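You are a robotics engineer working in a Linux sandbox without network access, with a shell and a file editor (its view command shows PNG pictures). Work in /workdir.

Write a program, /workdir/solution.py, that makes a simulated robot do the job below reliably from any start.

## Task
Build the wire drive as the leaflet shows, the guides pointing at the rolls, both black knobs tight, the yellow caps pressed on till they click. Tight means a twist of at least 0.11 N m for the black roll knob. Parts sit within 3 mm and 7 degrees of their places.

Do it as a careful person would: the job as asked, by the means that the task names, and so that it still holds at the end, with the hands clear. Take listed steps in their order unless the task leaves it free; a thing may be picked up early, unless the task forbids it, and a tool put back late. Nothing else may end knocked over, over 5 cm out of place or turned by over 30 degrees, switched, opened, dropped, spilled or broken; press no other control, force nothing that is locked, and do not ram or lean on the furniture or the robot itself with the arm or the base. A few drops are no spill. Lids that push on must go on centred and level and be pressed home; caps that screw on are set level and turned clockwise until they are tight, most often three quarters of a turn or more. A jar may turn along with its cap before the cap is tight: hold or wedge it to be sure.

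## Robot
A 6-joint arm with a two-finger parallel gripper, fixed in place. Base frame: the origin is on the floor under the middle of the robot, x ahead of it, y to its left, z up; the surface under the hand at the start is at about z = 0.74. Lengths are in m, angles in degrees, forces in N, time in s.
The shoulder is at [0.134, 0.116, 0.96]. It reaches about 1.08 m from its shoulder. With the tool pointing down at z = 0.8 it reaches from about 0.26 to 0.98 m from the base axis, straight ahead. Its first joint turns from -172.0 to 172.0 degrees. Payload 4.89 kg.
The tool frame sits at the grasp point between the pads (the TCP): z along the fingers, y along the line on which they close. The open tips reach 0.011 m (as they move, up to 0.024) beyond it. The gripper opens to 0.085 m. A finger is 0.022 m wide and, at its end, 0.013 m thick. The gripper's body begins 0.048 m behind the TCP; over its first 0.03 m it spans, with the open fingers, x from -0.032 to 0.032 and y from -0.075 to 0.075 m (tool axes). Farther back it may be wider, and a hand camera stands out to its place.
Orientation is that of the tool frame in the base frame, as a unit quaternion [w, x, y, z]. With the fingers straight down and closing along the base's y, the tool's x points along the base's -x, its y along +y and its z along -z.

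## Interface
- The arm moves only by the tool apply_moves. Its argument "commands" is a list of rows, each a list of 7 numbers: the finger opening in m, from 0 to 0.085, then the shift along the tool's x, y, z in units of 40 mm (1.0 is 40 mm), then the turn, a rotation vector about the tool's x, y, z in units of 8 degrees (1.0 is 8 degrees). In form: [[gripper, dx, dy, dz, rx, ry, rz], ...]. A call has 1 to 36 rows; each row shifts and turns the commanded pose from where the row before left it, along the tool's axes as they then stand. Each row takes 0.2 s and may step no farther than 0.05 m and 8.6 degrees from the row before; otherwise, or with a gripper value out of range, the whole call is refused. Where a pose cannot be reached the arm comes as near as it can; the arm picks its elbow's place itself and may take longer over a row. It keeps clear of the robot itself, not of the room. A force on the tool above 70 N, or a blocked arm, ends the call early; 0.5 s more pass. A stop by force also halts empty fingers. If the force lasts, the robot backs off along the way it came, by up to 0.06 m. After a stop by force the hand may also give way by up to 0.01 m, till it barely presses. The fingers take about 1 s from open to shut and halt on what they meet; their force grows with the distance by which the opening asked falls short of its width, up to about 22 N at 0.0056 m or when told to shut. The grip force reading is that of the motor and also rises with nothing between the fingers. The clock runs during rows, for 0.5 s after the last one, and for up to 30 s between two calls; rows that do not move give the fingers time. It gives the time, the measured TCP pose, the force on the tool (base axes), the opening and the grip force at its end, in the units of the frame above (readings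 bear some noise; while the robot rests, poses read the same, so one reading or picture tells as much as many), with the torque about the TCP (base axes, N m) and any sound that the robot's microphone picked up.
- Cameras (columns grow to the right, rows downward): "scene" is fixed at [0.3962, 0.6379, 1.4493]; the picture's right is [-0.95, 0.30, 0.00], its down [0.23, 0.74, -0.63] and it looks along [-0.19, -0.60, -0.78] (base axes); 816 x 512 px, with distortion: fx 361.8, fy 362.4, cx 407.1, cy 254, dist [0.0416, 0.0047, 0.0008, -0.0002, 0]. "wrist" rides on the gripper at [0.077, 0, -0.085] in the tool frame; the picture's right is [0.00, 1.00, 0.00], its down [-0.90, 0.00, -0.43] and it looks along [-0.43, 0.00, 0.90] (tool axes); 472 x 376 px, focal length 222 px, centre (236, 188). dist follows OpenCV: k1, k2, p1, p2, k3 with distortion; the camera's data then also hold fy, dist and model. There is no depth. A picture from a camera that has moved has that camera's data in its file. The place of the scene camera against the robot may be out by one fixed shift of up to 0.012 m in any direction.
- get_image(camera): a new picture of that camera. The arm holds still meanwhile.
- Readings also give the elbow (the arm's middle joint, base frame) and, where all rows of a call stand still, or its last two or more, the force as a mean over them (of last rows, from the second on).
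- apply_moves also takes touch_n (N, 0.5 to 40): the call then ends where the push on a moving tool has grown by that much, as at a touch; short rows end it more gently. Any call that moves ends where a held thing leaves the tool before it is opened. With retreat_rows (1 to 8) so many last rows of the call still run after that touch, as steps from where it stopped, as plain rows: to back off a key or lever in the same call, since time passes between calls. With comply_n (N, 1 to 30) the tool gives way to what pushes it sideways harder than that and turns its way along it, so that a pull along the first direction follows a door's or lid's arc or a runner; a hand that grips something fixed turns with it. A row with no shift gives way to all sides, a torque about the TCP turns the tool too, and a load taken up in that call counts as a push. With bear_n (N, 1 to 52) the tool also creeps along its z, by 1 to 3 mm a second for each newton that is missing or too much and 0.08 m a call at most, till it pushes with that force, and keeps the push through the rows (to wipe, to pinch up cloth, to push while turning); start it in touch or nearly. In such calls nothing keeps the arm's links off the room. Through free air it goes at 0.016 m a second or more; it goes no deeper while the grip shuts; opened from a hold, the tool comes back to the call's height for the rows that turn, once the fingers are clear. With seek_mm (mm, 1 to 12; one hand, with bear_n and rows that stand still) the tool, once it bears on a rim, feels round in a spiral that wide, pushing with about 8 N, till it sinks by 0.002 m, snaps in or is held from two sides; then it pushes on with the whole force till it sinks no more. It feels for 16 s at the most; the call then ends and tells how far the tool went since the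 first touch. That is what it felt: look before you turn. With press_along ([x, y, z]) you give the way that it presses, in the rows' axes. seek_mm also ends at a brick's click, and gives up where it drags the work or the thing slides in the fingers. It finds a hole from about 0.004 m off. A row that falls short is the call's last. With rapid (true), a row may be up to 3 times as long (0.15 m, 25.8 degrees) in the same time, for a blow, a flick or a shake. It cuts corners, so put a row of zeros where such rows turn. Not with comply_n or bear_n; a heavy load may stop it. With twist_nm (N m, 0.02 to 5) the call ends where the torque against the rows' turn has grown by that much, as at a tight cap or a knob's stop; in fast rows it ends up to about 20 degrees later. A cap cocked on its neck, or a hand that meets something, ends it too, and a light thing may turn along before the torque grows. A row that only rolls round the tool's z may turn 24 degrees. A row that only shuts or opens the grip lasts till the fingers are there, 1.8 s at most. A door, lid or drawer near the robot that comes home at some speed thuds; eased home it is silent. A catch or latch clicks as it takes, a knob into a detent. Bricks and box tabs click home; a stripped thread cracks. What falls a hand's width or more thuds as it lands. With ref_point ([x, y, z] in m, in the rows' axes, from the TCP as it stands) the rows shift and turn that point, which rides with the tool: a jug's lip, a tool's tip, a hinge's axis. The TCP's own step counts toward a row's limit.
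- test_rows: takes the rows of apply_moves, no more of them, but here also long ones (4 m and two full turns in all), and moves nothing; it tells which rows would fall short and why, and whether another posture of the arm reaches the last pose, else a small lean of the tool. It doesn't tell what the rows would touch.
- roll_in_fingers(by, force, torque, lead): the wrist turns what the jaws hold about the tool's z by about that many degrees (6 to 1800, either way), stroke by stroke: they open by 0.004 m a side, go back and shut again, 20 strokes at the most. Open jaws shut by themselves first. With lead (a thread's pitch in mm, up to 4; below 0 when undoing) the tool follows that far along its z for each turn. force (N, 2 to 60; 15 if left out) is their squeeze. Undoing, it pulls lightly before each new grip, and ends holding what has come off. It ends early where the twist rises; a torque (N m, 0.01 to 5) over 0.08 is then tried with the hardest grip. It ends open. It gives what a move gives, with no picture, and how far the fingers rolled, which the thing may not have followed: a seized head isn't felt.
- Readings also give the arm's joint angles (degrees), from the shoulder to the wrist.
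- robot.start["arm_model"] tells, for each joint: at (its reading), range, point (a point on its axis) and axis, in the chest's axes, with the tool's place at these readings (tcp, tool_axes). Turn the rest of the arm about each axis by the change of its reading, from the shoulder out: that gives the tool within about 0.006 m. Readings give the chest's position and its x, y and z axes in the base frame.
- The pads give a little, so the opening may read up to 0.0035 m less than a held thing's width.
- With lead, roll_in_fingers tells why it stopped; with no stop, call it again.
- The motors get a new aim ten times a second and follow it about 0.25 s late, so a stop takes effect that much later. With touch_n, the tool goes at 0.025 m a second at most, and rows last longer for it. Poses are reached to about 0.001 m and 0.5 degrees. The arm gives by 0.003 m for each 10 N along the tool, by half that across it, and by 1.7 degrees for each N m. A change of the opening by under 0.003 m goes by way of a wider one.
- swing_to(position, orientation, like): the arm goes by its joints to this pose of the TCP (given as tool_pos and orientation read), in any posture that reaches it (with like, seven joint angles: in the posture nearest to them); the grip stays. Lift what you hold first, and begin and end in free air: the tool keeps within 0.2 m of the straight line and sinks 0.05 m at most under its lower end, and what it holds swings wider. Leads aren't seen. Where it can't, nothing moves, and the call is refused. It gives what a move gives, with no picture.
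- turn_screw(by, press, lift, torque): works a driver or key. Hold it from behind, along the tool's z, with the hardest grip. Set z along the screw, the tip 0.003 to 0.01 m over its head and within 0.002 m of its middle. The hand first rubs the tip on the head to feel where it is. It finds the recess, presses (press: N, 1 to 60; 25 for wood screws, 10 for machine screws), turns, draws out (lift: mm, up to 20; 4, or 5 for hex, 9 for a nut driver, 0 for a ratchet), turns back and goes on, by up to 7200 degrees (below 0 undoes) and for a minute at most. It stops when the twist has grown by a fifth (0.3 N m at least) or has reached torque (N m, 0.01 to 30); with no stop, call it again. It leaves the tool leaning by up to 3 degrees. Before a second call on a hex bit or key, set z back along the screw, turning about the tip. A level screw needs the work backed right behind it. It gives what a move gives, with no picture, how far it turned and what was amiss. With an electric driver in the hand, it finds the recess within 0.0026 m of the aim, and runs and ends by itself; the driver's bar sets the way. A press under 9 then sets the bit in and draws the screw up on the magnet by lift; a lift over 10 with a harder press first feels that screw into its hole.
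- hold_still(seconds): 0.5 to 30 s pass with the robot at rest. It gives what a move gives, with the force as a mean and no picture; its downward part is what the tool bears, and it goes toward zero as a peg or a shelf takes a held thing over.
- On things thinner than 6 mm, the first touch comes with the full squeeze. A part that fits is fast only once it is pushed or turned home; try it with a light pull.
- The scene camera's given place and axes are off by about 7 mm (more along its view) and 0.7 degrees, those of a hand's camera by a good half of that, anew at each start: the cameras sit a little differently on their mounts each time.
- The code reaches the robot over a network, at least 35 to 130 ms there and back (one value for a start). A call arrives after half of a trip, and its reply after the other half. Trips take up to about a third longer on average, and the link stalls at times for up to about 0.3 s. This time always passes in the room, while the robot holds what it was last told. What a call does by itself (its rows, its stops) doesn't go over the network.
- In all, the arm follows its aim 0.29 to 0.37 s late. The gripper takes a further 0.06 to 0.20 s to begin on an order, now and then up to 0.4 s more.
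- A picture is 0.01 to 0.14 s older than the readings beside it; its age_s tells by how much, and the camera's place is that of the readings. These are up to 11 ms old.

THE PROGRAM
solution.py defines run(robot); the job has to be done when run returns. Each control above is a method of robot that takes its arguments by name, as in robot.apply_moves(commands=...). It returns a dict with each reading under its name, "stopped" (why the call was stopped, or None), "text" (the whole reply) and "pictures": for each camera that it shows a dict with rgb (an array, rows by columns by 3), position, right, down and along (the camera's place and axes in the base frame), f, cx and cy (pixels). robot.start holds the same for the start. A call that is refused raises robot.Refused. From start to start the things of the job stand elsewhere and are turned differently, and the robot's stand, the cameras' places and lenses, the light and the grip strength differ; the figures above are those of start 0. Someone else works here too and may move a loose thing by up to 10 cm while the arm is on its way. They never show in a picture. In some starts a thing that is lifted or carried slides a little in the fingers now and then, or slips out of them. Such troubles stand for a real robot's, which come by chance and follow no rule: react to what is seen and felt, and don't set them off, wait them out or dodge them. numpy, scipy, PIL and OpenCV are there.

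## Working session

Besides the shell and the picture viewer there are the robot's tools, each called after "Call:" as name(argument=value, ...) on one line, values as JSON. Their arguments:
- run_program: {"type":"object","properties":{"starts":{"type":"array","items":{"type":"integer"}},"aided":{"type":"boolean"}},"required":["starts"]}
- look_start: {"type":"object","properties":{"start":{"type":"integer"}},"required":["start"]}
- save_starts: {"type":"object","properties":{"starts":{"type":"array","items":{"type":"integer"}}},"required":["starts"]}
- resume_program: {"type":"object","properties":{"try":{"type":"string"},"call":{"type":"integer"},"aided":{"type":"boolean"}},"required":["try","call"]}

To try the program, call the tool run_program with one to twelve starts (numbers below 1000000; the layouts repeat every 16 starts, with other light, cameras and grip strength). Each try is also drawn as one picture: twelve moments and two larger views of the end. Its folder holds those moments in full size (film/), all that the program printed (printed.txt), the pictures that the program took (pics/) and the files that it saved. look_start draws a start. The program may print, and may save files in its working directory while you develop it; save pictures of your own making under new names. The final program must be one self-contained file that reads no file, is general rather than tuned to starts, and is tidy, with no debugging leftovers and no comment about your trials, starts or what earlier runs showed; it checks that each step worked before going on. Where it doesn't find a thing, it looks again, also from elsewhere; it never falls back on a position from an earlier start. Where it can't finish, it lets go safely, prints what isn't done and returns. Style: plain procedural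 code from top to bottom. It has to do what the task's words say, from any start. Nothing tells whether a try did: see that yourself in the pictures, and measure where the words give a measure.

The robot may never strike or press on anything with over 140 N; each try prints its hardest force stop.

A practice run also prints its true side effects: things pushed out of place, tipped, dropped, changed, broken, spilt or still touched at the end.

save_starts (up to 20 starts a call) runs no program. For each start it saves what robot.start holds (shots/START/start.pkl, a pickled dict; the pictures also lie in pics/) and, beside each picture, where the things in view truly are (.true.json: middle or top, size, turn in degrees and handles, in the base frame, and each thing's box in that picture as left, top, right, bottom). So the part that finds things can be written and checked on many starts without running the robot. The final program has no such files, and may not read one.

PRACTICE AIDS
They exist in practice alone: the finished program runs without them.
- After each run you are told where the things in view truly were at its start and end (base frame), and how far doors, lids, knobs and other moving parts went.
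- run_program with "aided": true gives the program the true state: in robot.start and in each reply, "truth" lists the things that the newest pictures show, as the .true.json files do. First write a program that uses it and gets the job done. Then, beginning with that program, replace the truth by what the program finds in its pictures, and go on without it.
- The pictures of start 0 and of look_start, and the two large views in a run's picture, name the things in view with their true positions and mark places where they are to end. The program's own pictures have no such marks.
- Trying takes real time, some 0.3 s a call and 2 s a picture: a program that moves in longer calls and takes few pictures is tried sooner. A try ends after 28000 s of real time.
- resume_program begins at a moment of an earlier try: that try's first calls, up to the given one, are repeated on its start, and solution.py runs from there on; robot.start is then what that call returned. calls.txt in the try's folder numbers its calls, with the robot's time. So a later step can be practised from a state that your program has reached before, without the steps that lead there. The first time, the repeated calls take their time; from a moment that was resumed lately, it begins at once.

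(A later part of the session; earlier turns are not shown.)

```bash
cd /workdir; sed -n 561,1130p solution.py
```

```text
    spreads = [0.01, 0.01, 0.005, 0.05, 0.003, 0.003, 0.006, 0.008, 0.008, 0.008]
    x, support = fit_edges(DRIVE, pictures, frame_in, spreads, reach=8)
    x, support = fit_edges(DRIVE, pictures, frame_in, spreads, first=x)
    if support < 0.25:
        return False
    for turn, distance, slant, tilt in [(0, 0.18, 38, 24), (90, 0.18, 15, 0), (90, 0.18, 38, 24), (0, 0.17, -4, -22),
                                        (-90, 0.18, 15, 0), (-90, 0.18, 38, 24)]:
        heading = yaw_of(drive) + (90 + turn) * DEG
        pictures.append(look_at(job, carry(drive, [0, 0.025, 0]), heading, distance, slant * DEG, tilt * DEG))
        x, support = fit_edges(DRIVE, pictures, frame_in, spreads, reach=9, first=x)
    x, support = fit_edges(DRIVE, pictures, frame_in, spreads, first=x)
    if support < 0.25:
        return False
    job.drive, job.mount, job.views = drive @ nudge(*x[:3], rz=x[3]), nudge(*x[4:]), pictures[1:]
    job.bench, job.wood = job.drive[2, 3] - DRIVE_HEIGHT, wood_tones(job.drive, picture)
    job.sharpness = np.clip(support / 0.52, 0.65, 1)
    return True


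def find_drive(job):
    """Tries what the scene camera suggests, then searches round the robot with the wrist camera."""
    height = job.bench + DRIVE_HEIGHT
    scene = make_picture(job.robot.start["pictures"]["scene"])
    if any(measure_drive(job, guess) for guess in plate_guesses(scene, height, [0, 0], 1.15, 0.006)):
        return
    first = np.arctan2(*job.robot.start["tool_pos"][1::-1])
    for turn in (0, 35, -35, 70, -70, 105, -105):
        azimuth = np.clip(first + turn * DEG, -130 * DEG, 140 * DEG)
        centre = np.array([0.68 * np.cos(azimuth), 0.68 * np.sin(azimuth), height])
        picture = look_at(job, centre, azimuth, 0.42, 15 * DEG)
        if any(measure_drive(job, guess) for guess in plate_guesses(picture, height, centre, 0.6, 0.005)):
            return
    raise RuntimeError("the drive was not found")


def start_job(robot):
    job = SimpleNamespace(robot=robot, bias=np.zeros(3), grip=OPEN, mount=np.eye(4), views=[], wood=None, sharpness=1,
                          bench=0.74, loose=[], fitted=[], held=None, stray=None, lost=set(), misses=[], failed=[],
                          clicked=False, setbacks=0)
    take_reading(job, robot.start)
    job.aim = job.at
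    return job


# ---------------------------------------------------------------- finding the parts

# Each material's shades: their share, then the means and spreads of their three tones, all in hundredths.
SHADES = {
    "wood": [(88, -2, 0, 0, 10, 2, 3), (3, 15, -4, 3, 15, 3, 4), (9, -30, 1, -1, 20, 3, 4)],
    "steel": [(10, -50, 2, -1, 18, 5, 6), (20, -21, -5, 8, 18, 4, 4), (50, 24, -9, 14, 22, 4, 5),
              (20, 50, 0, 1, 20, 3, 4)],
    "black": [(24, -114, 0, 2, 45, 5, 8), (76, -78, -8, 14, 32, 4, 5)],
    "brass": [(28, -91, 20, -62, 25, 6, 18), (31, -58, 11, -43, 20, 5, 13), (21, -17, 4, -35, 22, 4, 12),
              (20, 16, -4, -15, 22, 5, 13)],
    "blue": [(100, -32, -45, 60, 28, 12, 14)],
    "red": [(23, -94, 76, -2, 28, 20, 8), (77, -28, 62, 9, 16, 18, 5)],
    "green": [(49, -60, -76, -33, 35, 17, 8), (51, -18, -56, -20, 14, 12, 6)],
    "orange": [(32, -44, 45, -47, 30, 8, 13), (68, -12, 29, -29, 17, 11, 11)],
    "yellow": [(28, -55, 8, -76, 22, 4, 19), (39, 0, -1, -43, 16, 4, 17), (33, 1, 3, -69, 14, 3, 13)],
}
# The ways that each part can lie: the turn (degrees about x and y) from upright, and the range of yaws that differ.
RESTS = {
    "block": [(0, 0, 180), (0, 90, 360), (90, 0, 360)],
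    "pinion": [(0, 0, 1), (0, 180, 1), (0, 90, 360), (0, 120, 360)],
    "gear": [(0, 0, 1), (0, 180, 1), (0, 90, 360), (0, 142, 360)],
    "roll": [(0, 0, 1), (0, 90, 180)],
    "knob": [(0, 0, 1), (0, 90, 180)],
    "cap": [(0, 0, 1), (0, 90, 180)],
    "red arm": [(0, 0, 360), (180, 0, 360), (-90, 0, 360)],
    "green arm": [(0, 0, 360), (180, 0, 360), (-90, 0, 360)],
    "blue guide": [(0, 0, 360)], "brass guide": [(0, 0, 360)], "tensioner": [(0, 0, 360)],
    "dog hole": [(0, 0, 1)],
}
BORDER = 120


def wood_around(picture, rgb):
    """The tones of the wood round about each pixel, and those of the wood in the picture as a whole."""
    tones = np.log(rgb + 10) @ TONES
    wood = (np.abs(tones - picture.wood) < [0.7, 0.1, 0.14]).all(2) & ~picture.covered & (rgb <= BURNT).all(2)
    usual = whole = np.median(np.vstack([tones[wood][::7], picture.wood]), axis=0).astype(np.float32)
    tones = relit(rgb, whole)
    for leeway in ([0.7, 0.07, 0.1], [0.4, 0.05, 0.07]):
        wood = (np.abs(tones - usual) < leeway).all(2) & ~picture.covered
        sums = np.dstack([tones * wood[..., None], wood]).astype(np.float32)
        overall = sums.mean((0, 1)) + np.float32([*picture.wood, 1]) / 1000
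        sums = cv2.blur(cv2.blur(sums, (61, 61)), (61, 61)) + 0.01 * overall
        usual = sums[..., :3] / sums[..., 3:]
    return usual, whole


def edge_field(image, faint):
    """Each pixel's edge as a complex number: the strength (0 to 1) at twice the angle of its normal."""
    slope = (cv2.Sobel(image, cv2.CV_32F, 1, 0) + 1j * cv2.Sobel(image, cv2.CV_32F, 0, 1)).reshape(*image.shape[:2], -1)
    return (slope ** 2).sum(2) / ((np.abs(slope) ** 2).sum(2) + faint ** 2)


def evidence_in(picture):
    """Padded maps of how much more (up to 1) or less (down to -1) each pixel looks like a material than like wood,
    of the edges, and of what is seen."""
    rgb, likelihoods = cv2.GaussianBlur(picture.rgb, (0, 0), 0.6), dict.fromkeys(SHADES, 0)
    usual, whole = wood_around(picture, rgb)
    for material, shades in SHADES.items():
        for share, *numbers in shades:
            mean, spread = np.float32(numbers).reshape(2, 3)
            misfit = (100 * (relit(rgb, whole + mean / 100) - usual) - mean) ** 2 @ spread ** -2
            likelihoods[material] += share / spread.prod() * (1 + misfit / 12) ** -7.5
    floor = 0.05 * sum(likelihoods.values()) + 1e-8
    wood = likelihoods.pop("wood") + floor
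    maps = {material: np.log((likelihood + floor) / wood) / 3 for material, likelihood in likelihoods.items()}
    white = (picture.rgb > BURNT).all(2)
    maps = {material: np.where(white, 0, value) for material, value in maps.items()}
    maps["steel"][white] = np.clip(5 * (relit(rgb, whole) - usual)[white, 0], 0, 1)  # it burns out before the wood does
    maps["any"] = np.max(list(maps.values()), axis=0)
    maps["steel"] = np.maximum(maps["steel"], -0.35)  # it mirrors the wood
    edges = edge_field(rgb, 90)
    maps.update(across=edges.real, aslant=edges.imag, seen=1)
    return {key: np.pad(np.float32(value * ~picture.covered), BORDER) for key, value in maps.items()}


def cover(picture, things):
    """Marks the pixels that these things take up."""
    for thing in things:
        picture.covered |= silhouette(picture, inv(picture.camera) @ thing.frame, thing.shape.solids, 2)


def pixel_grid(picture):
    return np.moveaxis(np.indices(picture.covered.shape)[::-1], 0, -1)


def at_height(picture, pixels, height):
    """The points at this height that pixels show."""
    flat = (pixels - picture.centre) / picture.focal
    rays = flat @ picture.camera[:3, :2].T + picture.camera[:3, 2]
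    return picture.camera[:3, 3] + rays * (height - picture.camera[2, 3]) / np.minimum(rays[..., 2:], -0.05)


def stencil(picture, shape, frame):
    """A small map of which material shows where, counted from 1, and the place of its corner in the padded maps."""
    pixels = project(picture, inv(picture.camera) @ frame, shape.corners) + BORDER
    corner = np.floor(pixels.min(0)).astype(int) - 5
    labels = np.zeros(np.minimum(np.ceil(pixels.max(0)).astype(int) - corner + 6, 400)[::-1], np.uint8)
    pieces = np.split(pixels - corner, shape.splits)
    toward = picture.camera[:3, 3] - frame[:3, 3]
    for k in np.argsort(carry(frame, shape.middles) @ (toward / norm(toward) + 2 * UP)):
        paint(labels, pieces[k], shape.materials.index(shape.materials[k]) + 1)
    return labels, corner


def match(picture, evidence, name, frame, reach):
    """Shifts a part over the bench by up to reach pixels, to where its colours and edges fit best, and rates it."""
    shape = SHAPES[name]
    part = SimpleNamespace(name=name, shape=shape, frame=frame, score=-np.inf, seen=0, fill=0, clutter=1)
    labels, corner = stencil(picture, shape, frame)
    (x0, y0), (x1, y1) = corner - reach, corner + labels.shape[::-1] + reach
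    if min(x0, y0) < 0 or y1 > evidence["seen"].shape[0] or x1 > evidence["seen"].shape[1]:
        return part
    middle = carry(inv(picture.camera), middle_of(part))
    edges = edge_field(labels, 0.1) * 0.0018 * picture.focal / middle[2]
    wanted = {key: labels == shape.materials.index(key) + 1 for key in shape.materials if key != "hole"}
    wanted.update(across=edges.real, aslant=edges.imag)
    scores = cv2.matchTemplate(np.dstack([evidence[key][y0:y1, x0:x1] for key in wanted]),
                               np.dstack(list(wanted.values())).astype(np.float32), cv2.TM_CCORR)
    _, part.score, _, (x, y) = cv2.minMaxLoc(scores)
    window = np.s_[y0 + y:y0 + y + labels.shape[0], x0 + x:x0 + x + labels.shape[1]]
    inside, seen = np.uint8(labels > 0), evidence["seen"][window]
    rim = cv2.dilate(inside, disc(5)) - cv2.dilate(inside, disc(2))
    part.seen = (seen * inside).sum() / inside.sum()
    part.fill = part.score / ((seen * (inside + np.abs(edges))).sum() + 1)
    part.clutter = (rim * (evidence["any"][window] > 0.4)).sum() / ((seen * rim).sum() + 1)
    pixel = project(picture, np.eye(4), middle[None])[0] + [x - reach, y - reach]
    part.frame = nudge(*at_height(picture, pixel, middle_of(part)[2]) - middle_of(part)) @ frame
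    return part


def middle_of(part):
    return carry(part.frame, part.shape.middle)


def lying(name, rest, yaw, point):
    """The frame of a part that lies in this way with its middle over a point."""
    frame = nudge(rz=yaw) @ nudge(rx=rest[0] * DEG, ry=rest[1] * DEG)
    corners = carry(frame, SHAPES[name].corners)
    return nudge(*point - [*(corners.max(0) + corners.min(0))[:2] / 2, corners[:, 2].min()]) @ frame


def sharpen(picture, part):
    """Refines a resting part's place by its edges."""
    first = part.frame

    def frame_for(x):
        return nudge(*first[:3, 3] + [x[0], x[1], 0], rz=x[2]) @ pose(first[:3, :3], 0)

    x, part.support = fit_edges(part.shape, [picture], lambda _, x: inv(picture.camera) @ frame_for(x),
                                [0.002, 0.002, 0.1])
    part.frame = frame_for(x)


def best_lying(job, picture, evidence, name, rest, centre, reach):
    """The best match of a part that lies in this way round a pixel, over all yaws."""
    def trial(yaw):
        frame = lying(name, rest, yaw * DEG, at_height(picture, centre, job.bench))
        pixels = project(picture, inv(picture.camera) @ frame, SHAPES[name].corners)
        wanted, now = at_height(picture, np.array([centre, (pixels.min(0) + pixels.max(0)) / 2]), job.bench + 0.009)
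        return match(picture, evidence, name, nudge(*wanted - now) @ frame, reach)

    def retrial(part, turn):
        middle = middle_of(part)
        return match(picture, evidence, name, nudge(*middle, rz=turn * DEG) @ nudge(*-middle) @ part.frame, 4)

    trials = sorted(map(trial, range(0, rest[2], 20)), key=lambda part: -part.score)[:2]
    trials = [retrial(part, turn) for part in trials for turn in ((0, -7, 7) if rest[2] > 1 else (0,))]
    best = max(trials, key=lambda part: part.score)
    best.upright = rest[:2] == (0, 0)
    return best


def identify(job, picture, evidence, blob):
    """The part that best explains a blob of pixels. Parts stand upright, unless one of their kind was lost."""
    rows, columns = np.nonzero(blob)
    centre = np.array([columns.min() + columns.max(), rows.min() + rows.max()]) / 2
    middle = at_height(picture, centre, job.bench + 0.009)
    scale = picture.focal / carry(inv(picture.camera), middle)[2]
    within = {key: value[rows + BORDER, columns + BORDER] for key, value in evidence.items()}
    found = []
    for name, rests in RESTS.items():
        size, likeness = np.ptp(SHAPES[name].corners, axis=0) * scale, within[SHAPES[name].materials[0]]
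        share = ((likeness > 0.4) & (likeness > within["any"] - 0.25)).sum() / size[:2].prod()
        if (0.06 < share or name == "roll") and 0.25 < len(rows) / size[:2].prod() < 9:
            reach = int(np.clip(abs(max(np.ptp(rows), np.ptp(columns)) - size.max()) / 2, 0.005 * scale, 36)) + 2
            found += [best_lying(job, picture, evidence, name, rest, centre, reach)
                      for rest in (rests if name in job.lost else rests[:1])]
    return max(found, key=lambda part: part.score * (1 if part.upright else 0.92), default=None)


def in_work_area(job, points):
    """Which points lie on the bench round the drive, short of the leaflet that stands behind it."""
    u, v, _ = np.moveaxis(carry(inv(job.drive), points), -1, 0)
    return (np.abs(u) < 0.68) & (-0.22 < v) & (v < np.where(np.abs(u) < 0.25, 0.335, 0.39))


def find_parts(job, picture, near=None, radius=np.inf):
    """The parts that the picture shows on the bench, or on so much of it. After setbacks, fainter ones count too."""
    cover(picture, fixtures(job))
    evidence, inner = evidence_in(picture), np.s_[BORDER:-BORDER, BORDER:-BORDER]
    foreign = (evidence["any"] > 0.4) | (np.hypot(evidence["across"], evidence["aslant"]) > 0.5)
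    foreign = cv2.morphologyEx(np.uint8(foreign), cv2.MORPH_CLOSE, disc(3))[inner]
    foreign = cv2.morphologyEx(foreign, cv2.MORPH_OPEN, disc(1)) * cv2.erode(np.uint8(~picture.covered), disc(2))
    points = at_height(picture, pixel_grid(picture), job.bench + 0.009)
    grain = carry(inv(picture.camera), points)[..., 2] / picture.focal
    thickness = cv2.distanceTransform(foreign, cv2.DIST_L2, 3) * grain
    foreign[cv2.distanceTransform(np.uint8(thickness < 0.036), cv2.DIST_L2, 3) * grain < 0.042] = 0
    untried = in_work_area(job, points) & (grain < 0.0023)
    if near is not None:
        untried &= norm(points - near, axis=2) < radius
    parts, strict = [], np.clip(1.2 - 0.1 * job.setbacks, 0.7, 1)
    while (seeds := thickness * foreign * untried).max() > 0.0052:
        seed = np.unravel_index(seeds.argmax(), seeds.shape)
        span = norm(points - points[seed], axis=2)
        blobs = cv2.connectedComponents(foreign * (span < 0.075))[1]
        part = identify(job, picture, evidence, blobs == blobs[seed])
        new = part and all(norm(middle_of(part) - middle_of(other)) > 0.012 for other in parts)
        if new and part.fill > 0.2 * strict and part.clutter < 0.35 and in_work_area(job, middle_of(part)):
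            sharpen(picture, part)
            part.grain = grain[seed]
            parts.append(part)
            foreign[silhouette(picture, inv(picture.camera) @ part.frame, part.shape.solids, 4)] = 0
            untried &= span > 0.008
        else:
            untried &= (span > 0.04) | (blobs != blobs[seed])
    return [part for part in parts if part.name != "dog hole" and part.seen > 0.4 and part.clutter < 0.25
< truncated lines 272-289 >
..., 1e-6)).max(1, initial=0)
            stuff[depth < picture.depth] = material
            picture.depth = np.minimum(picture.depth, depth)
    return stuff


def novelty(job, old, new):
    """How far each pixel differs from an old picture of the bare drive: 1, or 0.3 where a shadow may be the cause."""
    points = at_height(new, pixel_grid(new), job.drive[2, 3] + 0.01)
    pixels = project(old, inv(old.given @ job.mount), points.reshape(-1, 3))
    before = sample(old.rgb, pixels.reshape(*points.shape[:2], 2))
    before, now = (np.log(cv2.GaussianBlur(np.maximum(rgb, 0), (0, 0), 0.8) + 40) for rgb in (before, new.rgb))
    lighter, darker = (now - cv2.dilate(before, disc(1))).max(2), (cv2.erode(before, disc(1)) - now).max(2)
    tinted = norm((now - before) @ TONES[:, 1:], axis=2) > 0.06
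    return np.where((lighter > 0.09) | (darker > 0.4) | tinted & (darker > 0), 1, 0.3 * (darker > 0.09))


def pixel_votes(job, picture, materials):
    """For each material, how far each pixel shows it where something else was to be expected (-1 to 1)."""
    evidence = {key: value[BORDER:-BORDER, BORDER:-BORDER] for key, value in evidence_in(picture).items()}
    like = {key: evidence[key] > np.maximum(evidence["any"] - 0.3, -0.4) for key in SHADES if key != "wood"}
    like.update(wood=evidence["any"] < 0.2, hole=True)
    backdrop(picture, fixtures(job)[:1])
    bare = picture.depth
    stuff = backdrop(picture, fixtures(job) + job.loose)
    novel = 1.0 - np.any([(cv2.dilate(np.uint8(stuff == key), disc(1)) > 0) & like[key] for key in like], axis=0)
    if picture.before:
        novel = np.where(np.isfinite(bare) & (bare == picture.depth), novelty(job, picture.before, picture), novel)
    return np.array([np.where(like[key], 1.3 * novel - 0.3, novel - 1) for key in materials])


def room_votes(job, pictures, materials, room):
    """The mean of the votes for each material and each cell of the room, from the pictures that see the cell."""
    cells = CELL * np.indices(room.counts).reshape(3, -1).T
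    votes, counts = np.zeros((len(materials), len(cells)), np.float32), np.zeros(len(cells))
    for picture in pictures:
        maps, frame = pixel_votes(job, picture, materials), inv(picture.camera) @ room.frame
        pixels = project(picture, frame, cells)
        seen = in_view(picture, pixels, carry(frame, cells)[:, 2])
        x, y = pixels[seen].round().astype(int).T
        counts += seen
        votes[:, seen] += maps[:, y, x]
    votes = np.where(counts > 0, votes / np.maximum(counts, 3), -1)
    return gaussian_filter(votes.reshape(-1, *room.counts), (0, 0.7, 0.7, 0.7))


@cache
def probes(name):
    """Points just under the skin of a part, from its middle, with their materials."""
    shape, chance = SHAPES[name], np.random.default_rng(0)
    points = chance.uniform(shape.corners.min(0), shape.corners.max(0), (4000, 3))
    depths = np.array([-(points @ planes[:, :3].T + planes[:, 3]).max(1) for planes in shape.planes])
    solid = (depths.max(0) > 0.0007) & (depths.max(0) < 0.003)
    if name == "roll":
        solid &= norm(points[:, :2], axis=1) > 0.0105
    return points[solid][:150] - shape.middle, np.array(shape.materials)[depths.argmax(0)[solid][:150]]


def likely_poses(votes, materials, name):
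    """Climbs from many random poses to those where the part gathers most votes. Returns distinct ones, best first."""
    (points, stuff), chance, count = probes(name), np.random.default_rng(0), 500
    layers, counts = [materials.index(material) for material in stuff], np.array(votes.shape[1:])
    blurred = gaussian_filter(votes[layers[::10]].mean(0), 2).ravel()
    middles = CELL * np.column_stack(np.unravel_index(chance.choice(np.argsort(-blurred)[:2500], count), counts))
    turns, scores = Rotation.random(count, chance).as_matrix(), np.full(count, -np.inf)
    for spread in np.geomspace(1, 0.06, 160):
        new_turns = Rotation.from_rotvec(chance.normal(0, 0.5 * spread, (count, 3))).as_matrix() @ turns
        new_middles = middles + chance.normal(0, 0.005 * spread, (count, 3))
        cells = ((points @ new_turns.transpose(0, 2, 1) + new_middles[:, None]) / CELL).round().astype(int)
        x, y, z = np.clip(cells, 0, counts - 1).transpose(2, 0, 1)
        new_scores = np.where(((cells >= 0) & (cells < counts)).all(2), votes[layers, x, y, z], -1).mean(1)
        better = new_scores > scores
        turns[better], middles[better], scores[better] = new_turns[better], new_middles[better], new_scores[better]
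    found = []
    for k in np.argsort(-scores):
        frame = pose(turns[k], middles[k]) @ nudge(*-SHAPES[name].middle)
        if len(found) < 10 and all(mismatch(name, frame, other) > 0.004 for _, other in found):
            found.append((scores[k], frame))
    return found


@cache
def symmetries(name):
    """The turns that leave a part looking as it did."""
    if name in RODS:
        return np.array([nudge(rx=turn * DEG) for turn in range(0, 360, 3)])
    turns = [nudge(rz=turn * DEG) for turn in range(0, 360, max(RESTS[name][0][2], 3))]
    return np.array(turns + [turned_over(name) @ turn for turn in turns if name == "roll"])


def turned_over(name):
    return nudge(z=2 * SHAPES[name].middle[2], rx=np.pi)


def mismatch(name, a, b):
    """How far the points of a part lie apart in two poses, at the most."""
    points = skin(name)[::25]
    offsets = np.c_[points, np.ones(len(points))] @ (a @ symmetries(name) - b).transpose(0, 2, 1)
    return norm(offsets, axis=2).max(1).min()


def fit_pose(pictures, name, guess):
    """Refines a part's pose by its edges. Returns the support and the pose."""
    shape, x = SHAPES[name], None

    def frame_for(x):
        return guess @ nudge(*shape.middle) @ nudge(*x) @ nudge(*-shape.middle)

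    for _ in range(2):
        x, support = fit_edges(shape, pictures, lambda picture, x: inv(picture.camera) @ frame_for(x),
                               3 * [0.001] + 3 * [0.06], first=x)
    return support, frame_for(x)


def hole_on_top(pictures, name, frame):
    """Whether the ends of a knob or cap show that its hole is where this frame has its top."""
    turns, proof = np.arange(12) * np.pi / 6, 0
    for picture, (height, side) in product(pictures, ((2 * SHAPES[name].middle[2], 1), (0, -1))):
        end = inv(picture.camera) @ frame @ nudge(z=height)
        facing = side * inv(end)[2, 3] / norm(end[:3, 3])
        points = np.vstack([radius * np.c_[np.cos(turns), np.sin(turns), 0 * turns] for radius in (0.0012, 0.0058)])
        pixels = project(picture, end, points)
        if facing > 0.3 and in_view(picture, pixels, carry(end, points)[:, 2]).all():
            core, ring = np.median(sample(picture.rgb, pixels.reshape(2, -1, 2)).mean(2), axis=1) + 5
            proof += side * facing * np.clip(np.log(ring / core) - 0.15, -0.15, 0.15)
    return proof > 0


def fallen_part(job, pictures, name, room, hint=None):
    """The part of this kind that the pictures show in a room of cells, resting on something, if there is one."""
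    materials, found = sorted(set(probes(name)[1])), []
    guesses = [(score, room.frame @ frame) for score, frame in
               likely_poses(room_votes(job, pictures, materials, room), materials, name)]
    for score, guess in guesses + ([(guesses[0][0], hint)] if hint is not None else []):
        support, frame = fit_pose(pictures, name, guess)
        points = carry(frame, skin(name)[::3])
        if abs(gap(points, fixtures(job) + job.loose, points[:, 2].min() - job.bench)) < 0.004:
            found.append((support + 0.5 * score, support, score, frame))
    _, support, score, frame = max(found, key=lambda each: each[0], default=(0, 0, 0, np.eye(4)))
    if support < 0.2 or support + score < 0.6:
        return None
    if name in PROUD and hole_on_top(pictures, name, frame):
        frame = frame @ turned_over(name)
    frame = max(frame @ symmetries(name), key=lambda frame: frame[2, 2])
    part = SimpleNamespace(name=name, shape=SHAPES[name], frame=frame, support=support, seen=1, fill=0.6, grain=0.001)
    flat = nudge(*middle_of(part)[:2], job.bench - part.shape.corners[:, 2].min(), rz=yaw_of(frame))
    flat = flat @ nudge(*-part.shape.middle[:2])
    part.upright = mismatch(name, frame, flat) < 0.003
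    part.frame = flat if part.upright else frame
    return part


def view_drive(job):
    """Pictures of the drive from the places where it was first measured."""
    job.grip, pictures = OPEN, []
    for old in job.views:
        travel(job, old.tool)
        pictures.append(snap(job))
        pictures[-1].before = old
    return pictures


def search_drive(job, name):
    room = SimpleNamespace(frame=job.drive @ nudge(-0.134, -0.072, -0.006), counts=(135, 106, 38))
    return fallen_part(job, view_drive(job), name, room)


# ---------------------------------------------------------------- choosing a grip

ANY_WAY = tuple(range(0, 360, 10))
# The grips to fit a part with: the fingertips' place on it (mm), its width there, and the tool's headings against it.
GRIPS = {
    "block": [((0, 0, 12), 13.8, (0, 180)), ((0, 0, 12), 16, (90, 270))],
    "pinion": [((0, 0, 11.5), 16, ANY_WAY)],
    "gear": [((0, 0, 10.5), 18, ANY_WAY)],
    "roll": [((0, 0, 2), 36.6, ANY_WAY)],
    "blue guide": [((-25.5, 0, -5), 14, (180,))],
    "brass guide": [((-25.5, 0, -5), 14, (180,))],
    "knob": [((0, 0, 9.5), 25, ANY_WAY)],
    "red arm": [((-46, -5.65, 2.5), 14.5, (180,))],
    "green arm": [((46, -5.65, 2.5), 14.5, (0,))],
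    "tensioner": [((-26.5, 0, -5), 14.6, (180,))],
    "cap": [((0, 0, 3), 16, ANY_WAY)],
}
TILTS = np.array([0, 15, -15, 30, -30, 38, -42, -52]) * DEG
HOVER = 0.045


@cache
def hand_points(width, opening):
    """Points that fill the room taken by the hand while it shuts from the opening to the width."""
    tip, sides = tip_depth(width), []
    for back in np.arange(0, 0.073, 0.004):
        wide = np.interp(back, [0.017, 0.02, 0.033, 0.036], [0.011, 0.014, 0.014, 0.0205])
        thick = np.interp(back, [0.017, 0.048], [0.013, 0.034])
        sides.append(lattice(np.linspace(-wide, wide, 6), np.linspace(width / 2, opening / 2 + thick, 6), tip - back))
    sides.append(lattice(np.linspace(-0.032, 0.032, 7), np.linspace(0, opening / 2 + 0.034, 7), [-0.048, -0.063]))
    sides.append(lattice(np.linspace(-0.06, 0.042, 9), np.linspace(0, 0.06, 6), [-0.078, -0.1, -0.13, -0.16]))
    sides.append(lattice(np.linspace(0.055, 0.097, 5), [0, 0.008, 0.016], [-0.076, -0.1, -0.12]))
    points = np.vstack(sides)
    return np.vstack([points, points * [1, -1, 1]])


@cache
def skin(name):
    """Points a millimetre apart along the edges of a part."""
    return np.vstack([np.linspace(a, b, int(norm(b - a) / 0.001) + 2) for a, b in SHAPES[name].ends])


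def gap(points, things, enough):
    """The least distance of the points from things with a shape and a frame; below 0 where they sink in."""
    for thing in things:
        local = carry(inv(thing.frame), points)
        low, high = thing.shape.corners.min(0), thing.shape.corners.max(0)
        local = local[((local > low - enough) & (local < high + enough)).all(1)]
        for planes in thing.shape.planes if len(local) else []:
            enough = min(enough, (local @ planes[:, :3].T + planes[:, 3]).max(1).min())
    return enough


def fixtures(job):
    return [SimpleNamespace(shape=shape, frame=job.drive) for shape in (DRIVE, STAND)] + job.fitted


def surroundings(job, part):
    return fixtures(job) + [other for other in job.loose if other is not part and apart(other.frame, part.frame) < 0.22]


def hidden_share(job, part, eye):
    """How much of the part the drive hides from this eye."""
    points, frame = carry(part.frame, skin(part.name)[::40]), inv(job.drive)
    return np.logical_or(*[behind(shape, carry(frame, points), carry(frame, eye)) for shape in (DRIVE, STAND)]).mean()


def fitting_grips(part):
    for tips, width, turns in GRIPS[part.name] if part.upright else []:
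        for turn in turns:
            tool = tool_pose(carry(part.frame, np.array(tips) / 1000), yaw_of(part.frame) + turn * DEG)
            yield SimpleNamespace(tool=tool @ nudge(z=-tip_depth(width / 1000)), width=width / 1000, cost=0, final=True)


def pinch(points, tips):
    """Where pads with their tips in this pose meet the points on either side, and how ill they would hold them."""
    x, y, z = carry(inv(tips), points).T
    touched, surely = (np.abs(x) < 0.0125) & (z < 0.001), (np.abs(x) < 0.0085) & (z < -0.002)
    if not surely.any():
        return None
    low, high = y[touched].min(), y[touched].max()
    contacts = surely & (y < low + 0.0004), surely & (y > high - 0.0004)
    if not (contacts[0].any() and contacts[1].any() and 0.009 < high - low < 0.066):
        return None
    left, right = (points[contact] @ np.column_stack([np.cross(tips[:3, 1], UP), UP]) for contact in contacts)
    askew = np.maximum(left.min(0) - right.max(0), right.min(0) - left.max(0)).max()
    slight = min(np.ptp(left[:, 0]), np.ptp(right[:, 0])) < 0.0019 or high - low < 0.012
    at_edge = max(3 * max(0.006 + z[contact].min(), 0) + max(abs(x[contact].mean()) - 0.005, 0) for contact in contacts)
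    return (low, high, 3 * max(askew - 0.0005, 0) + 0.02 * slight + at_edge) if askew < 0.008 else None


def standing(part, hold, width):
    """The tool's pose that stands a part so held on the origin, as nearly upright as the hand's tilt allows.
    Also returns how far the part then still leans, and how far it hangs over the fingertips' lowest point."""
    tilt = np.clip(wrap(np.pi - np.arctan2(-hold[0, 2], hold[2, 2])), TILTS.min(), TILTS.max())
    tool = tool_pose([0, 0, 0], 0, tilt)
    corners = carry(tool @ hold, part.shape.corners)
    lowest = min(corners[:, 2].min(), -tip_depth(width) * np.cos(tilt) - 0.011 * abs(np.sin(tilt)))
    lean = np.arccos(np.clip((tool @ hold)[2, 2], -1, 1))
    return nudge(*-corners.mean(0)[:2], -lowest) @ tool, lean, corners[:, 2].min() - lowest


def fetching_grips(part, tilt):
    """All grips at this tilt that hold the part well enough to stand it on a better place."""
    points, middle = carry(part.frame, skin(part.name)), middle_of(part)
    heights = np.arange(points[:, 2].min() + 0.002, points[:, 2].max() - 0.003, 0.0025) + 0.011 * abs(np.sin(tilt))
    for heading in yaw_of(part.frame) + np.array(ANY_WAY) * DEG:
        ahead = np.array([np.cos(heading), np.sin(heading), 0])
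        reach = int(np.abs((points - middle) @ ahead).max() / 0.004) + 1
        for along, height in product(np.arange(-reach, reach + 1) * 0.004, heights):
            tips = tool_pose((middle + along * ahead) * [1, 1, 0] + height * UP, heading, tilt)
            if found := pinch(points, tips):
                low, high, flaw = found
                width, pads = round(high - low, 3), tips @ nudge(y=(low + high) / 2, z=-0.006)
                tool = pads @ nudge(z=0.006 - tip_depth(width))
```

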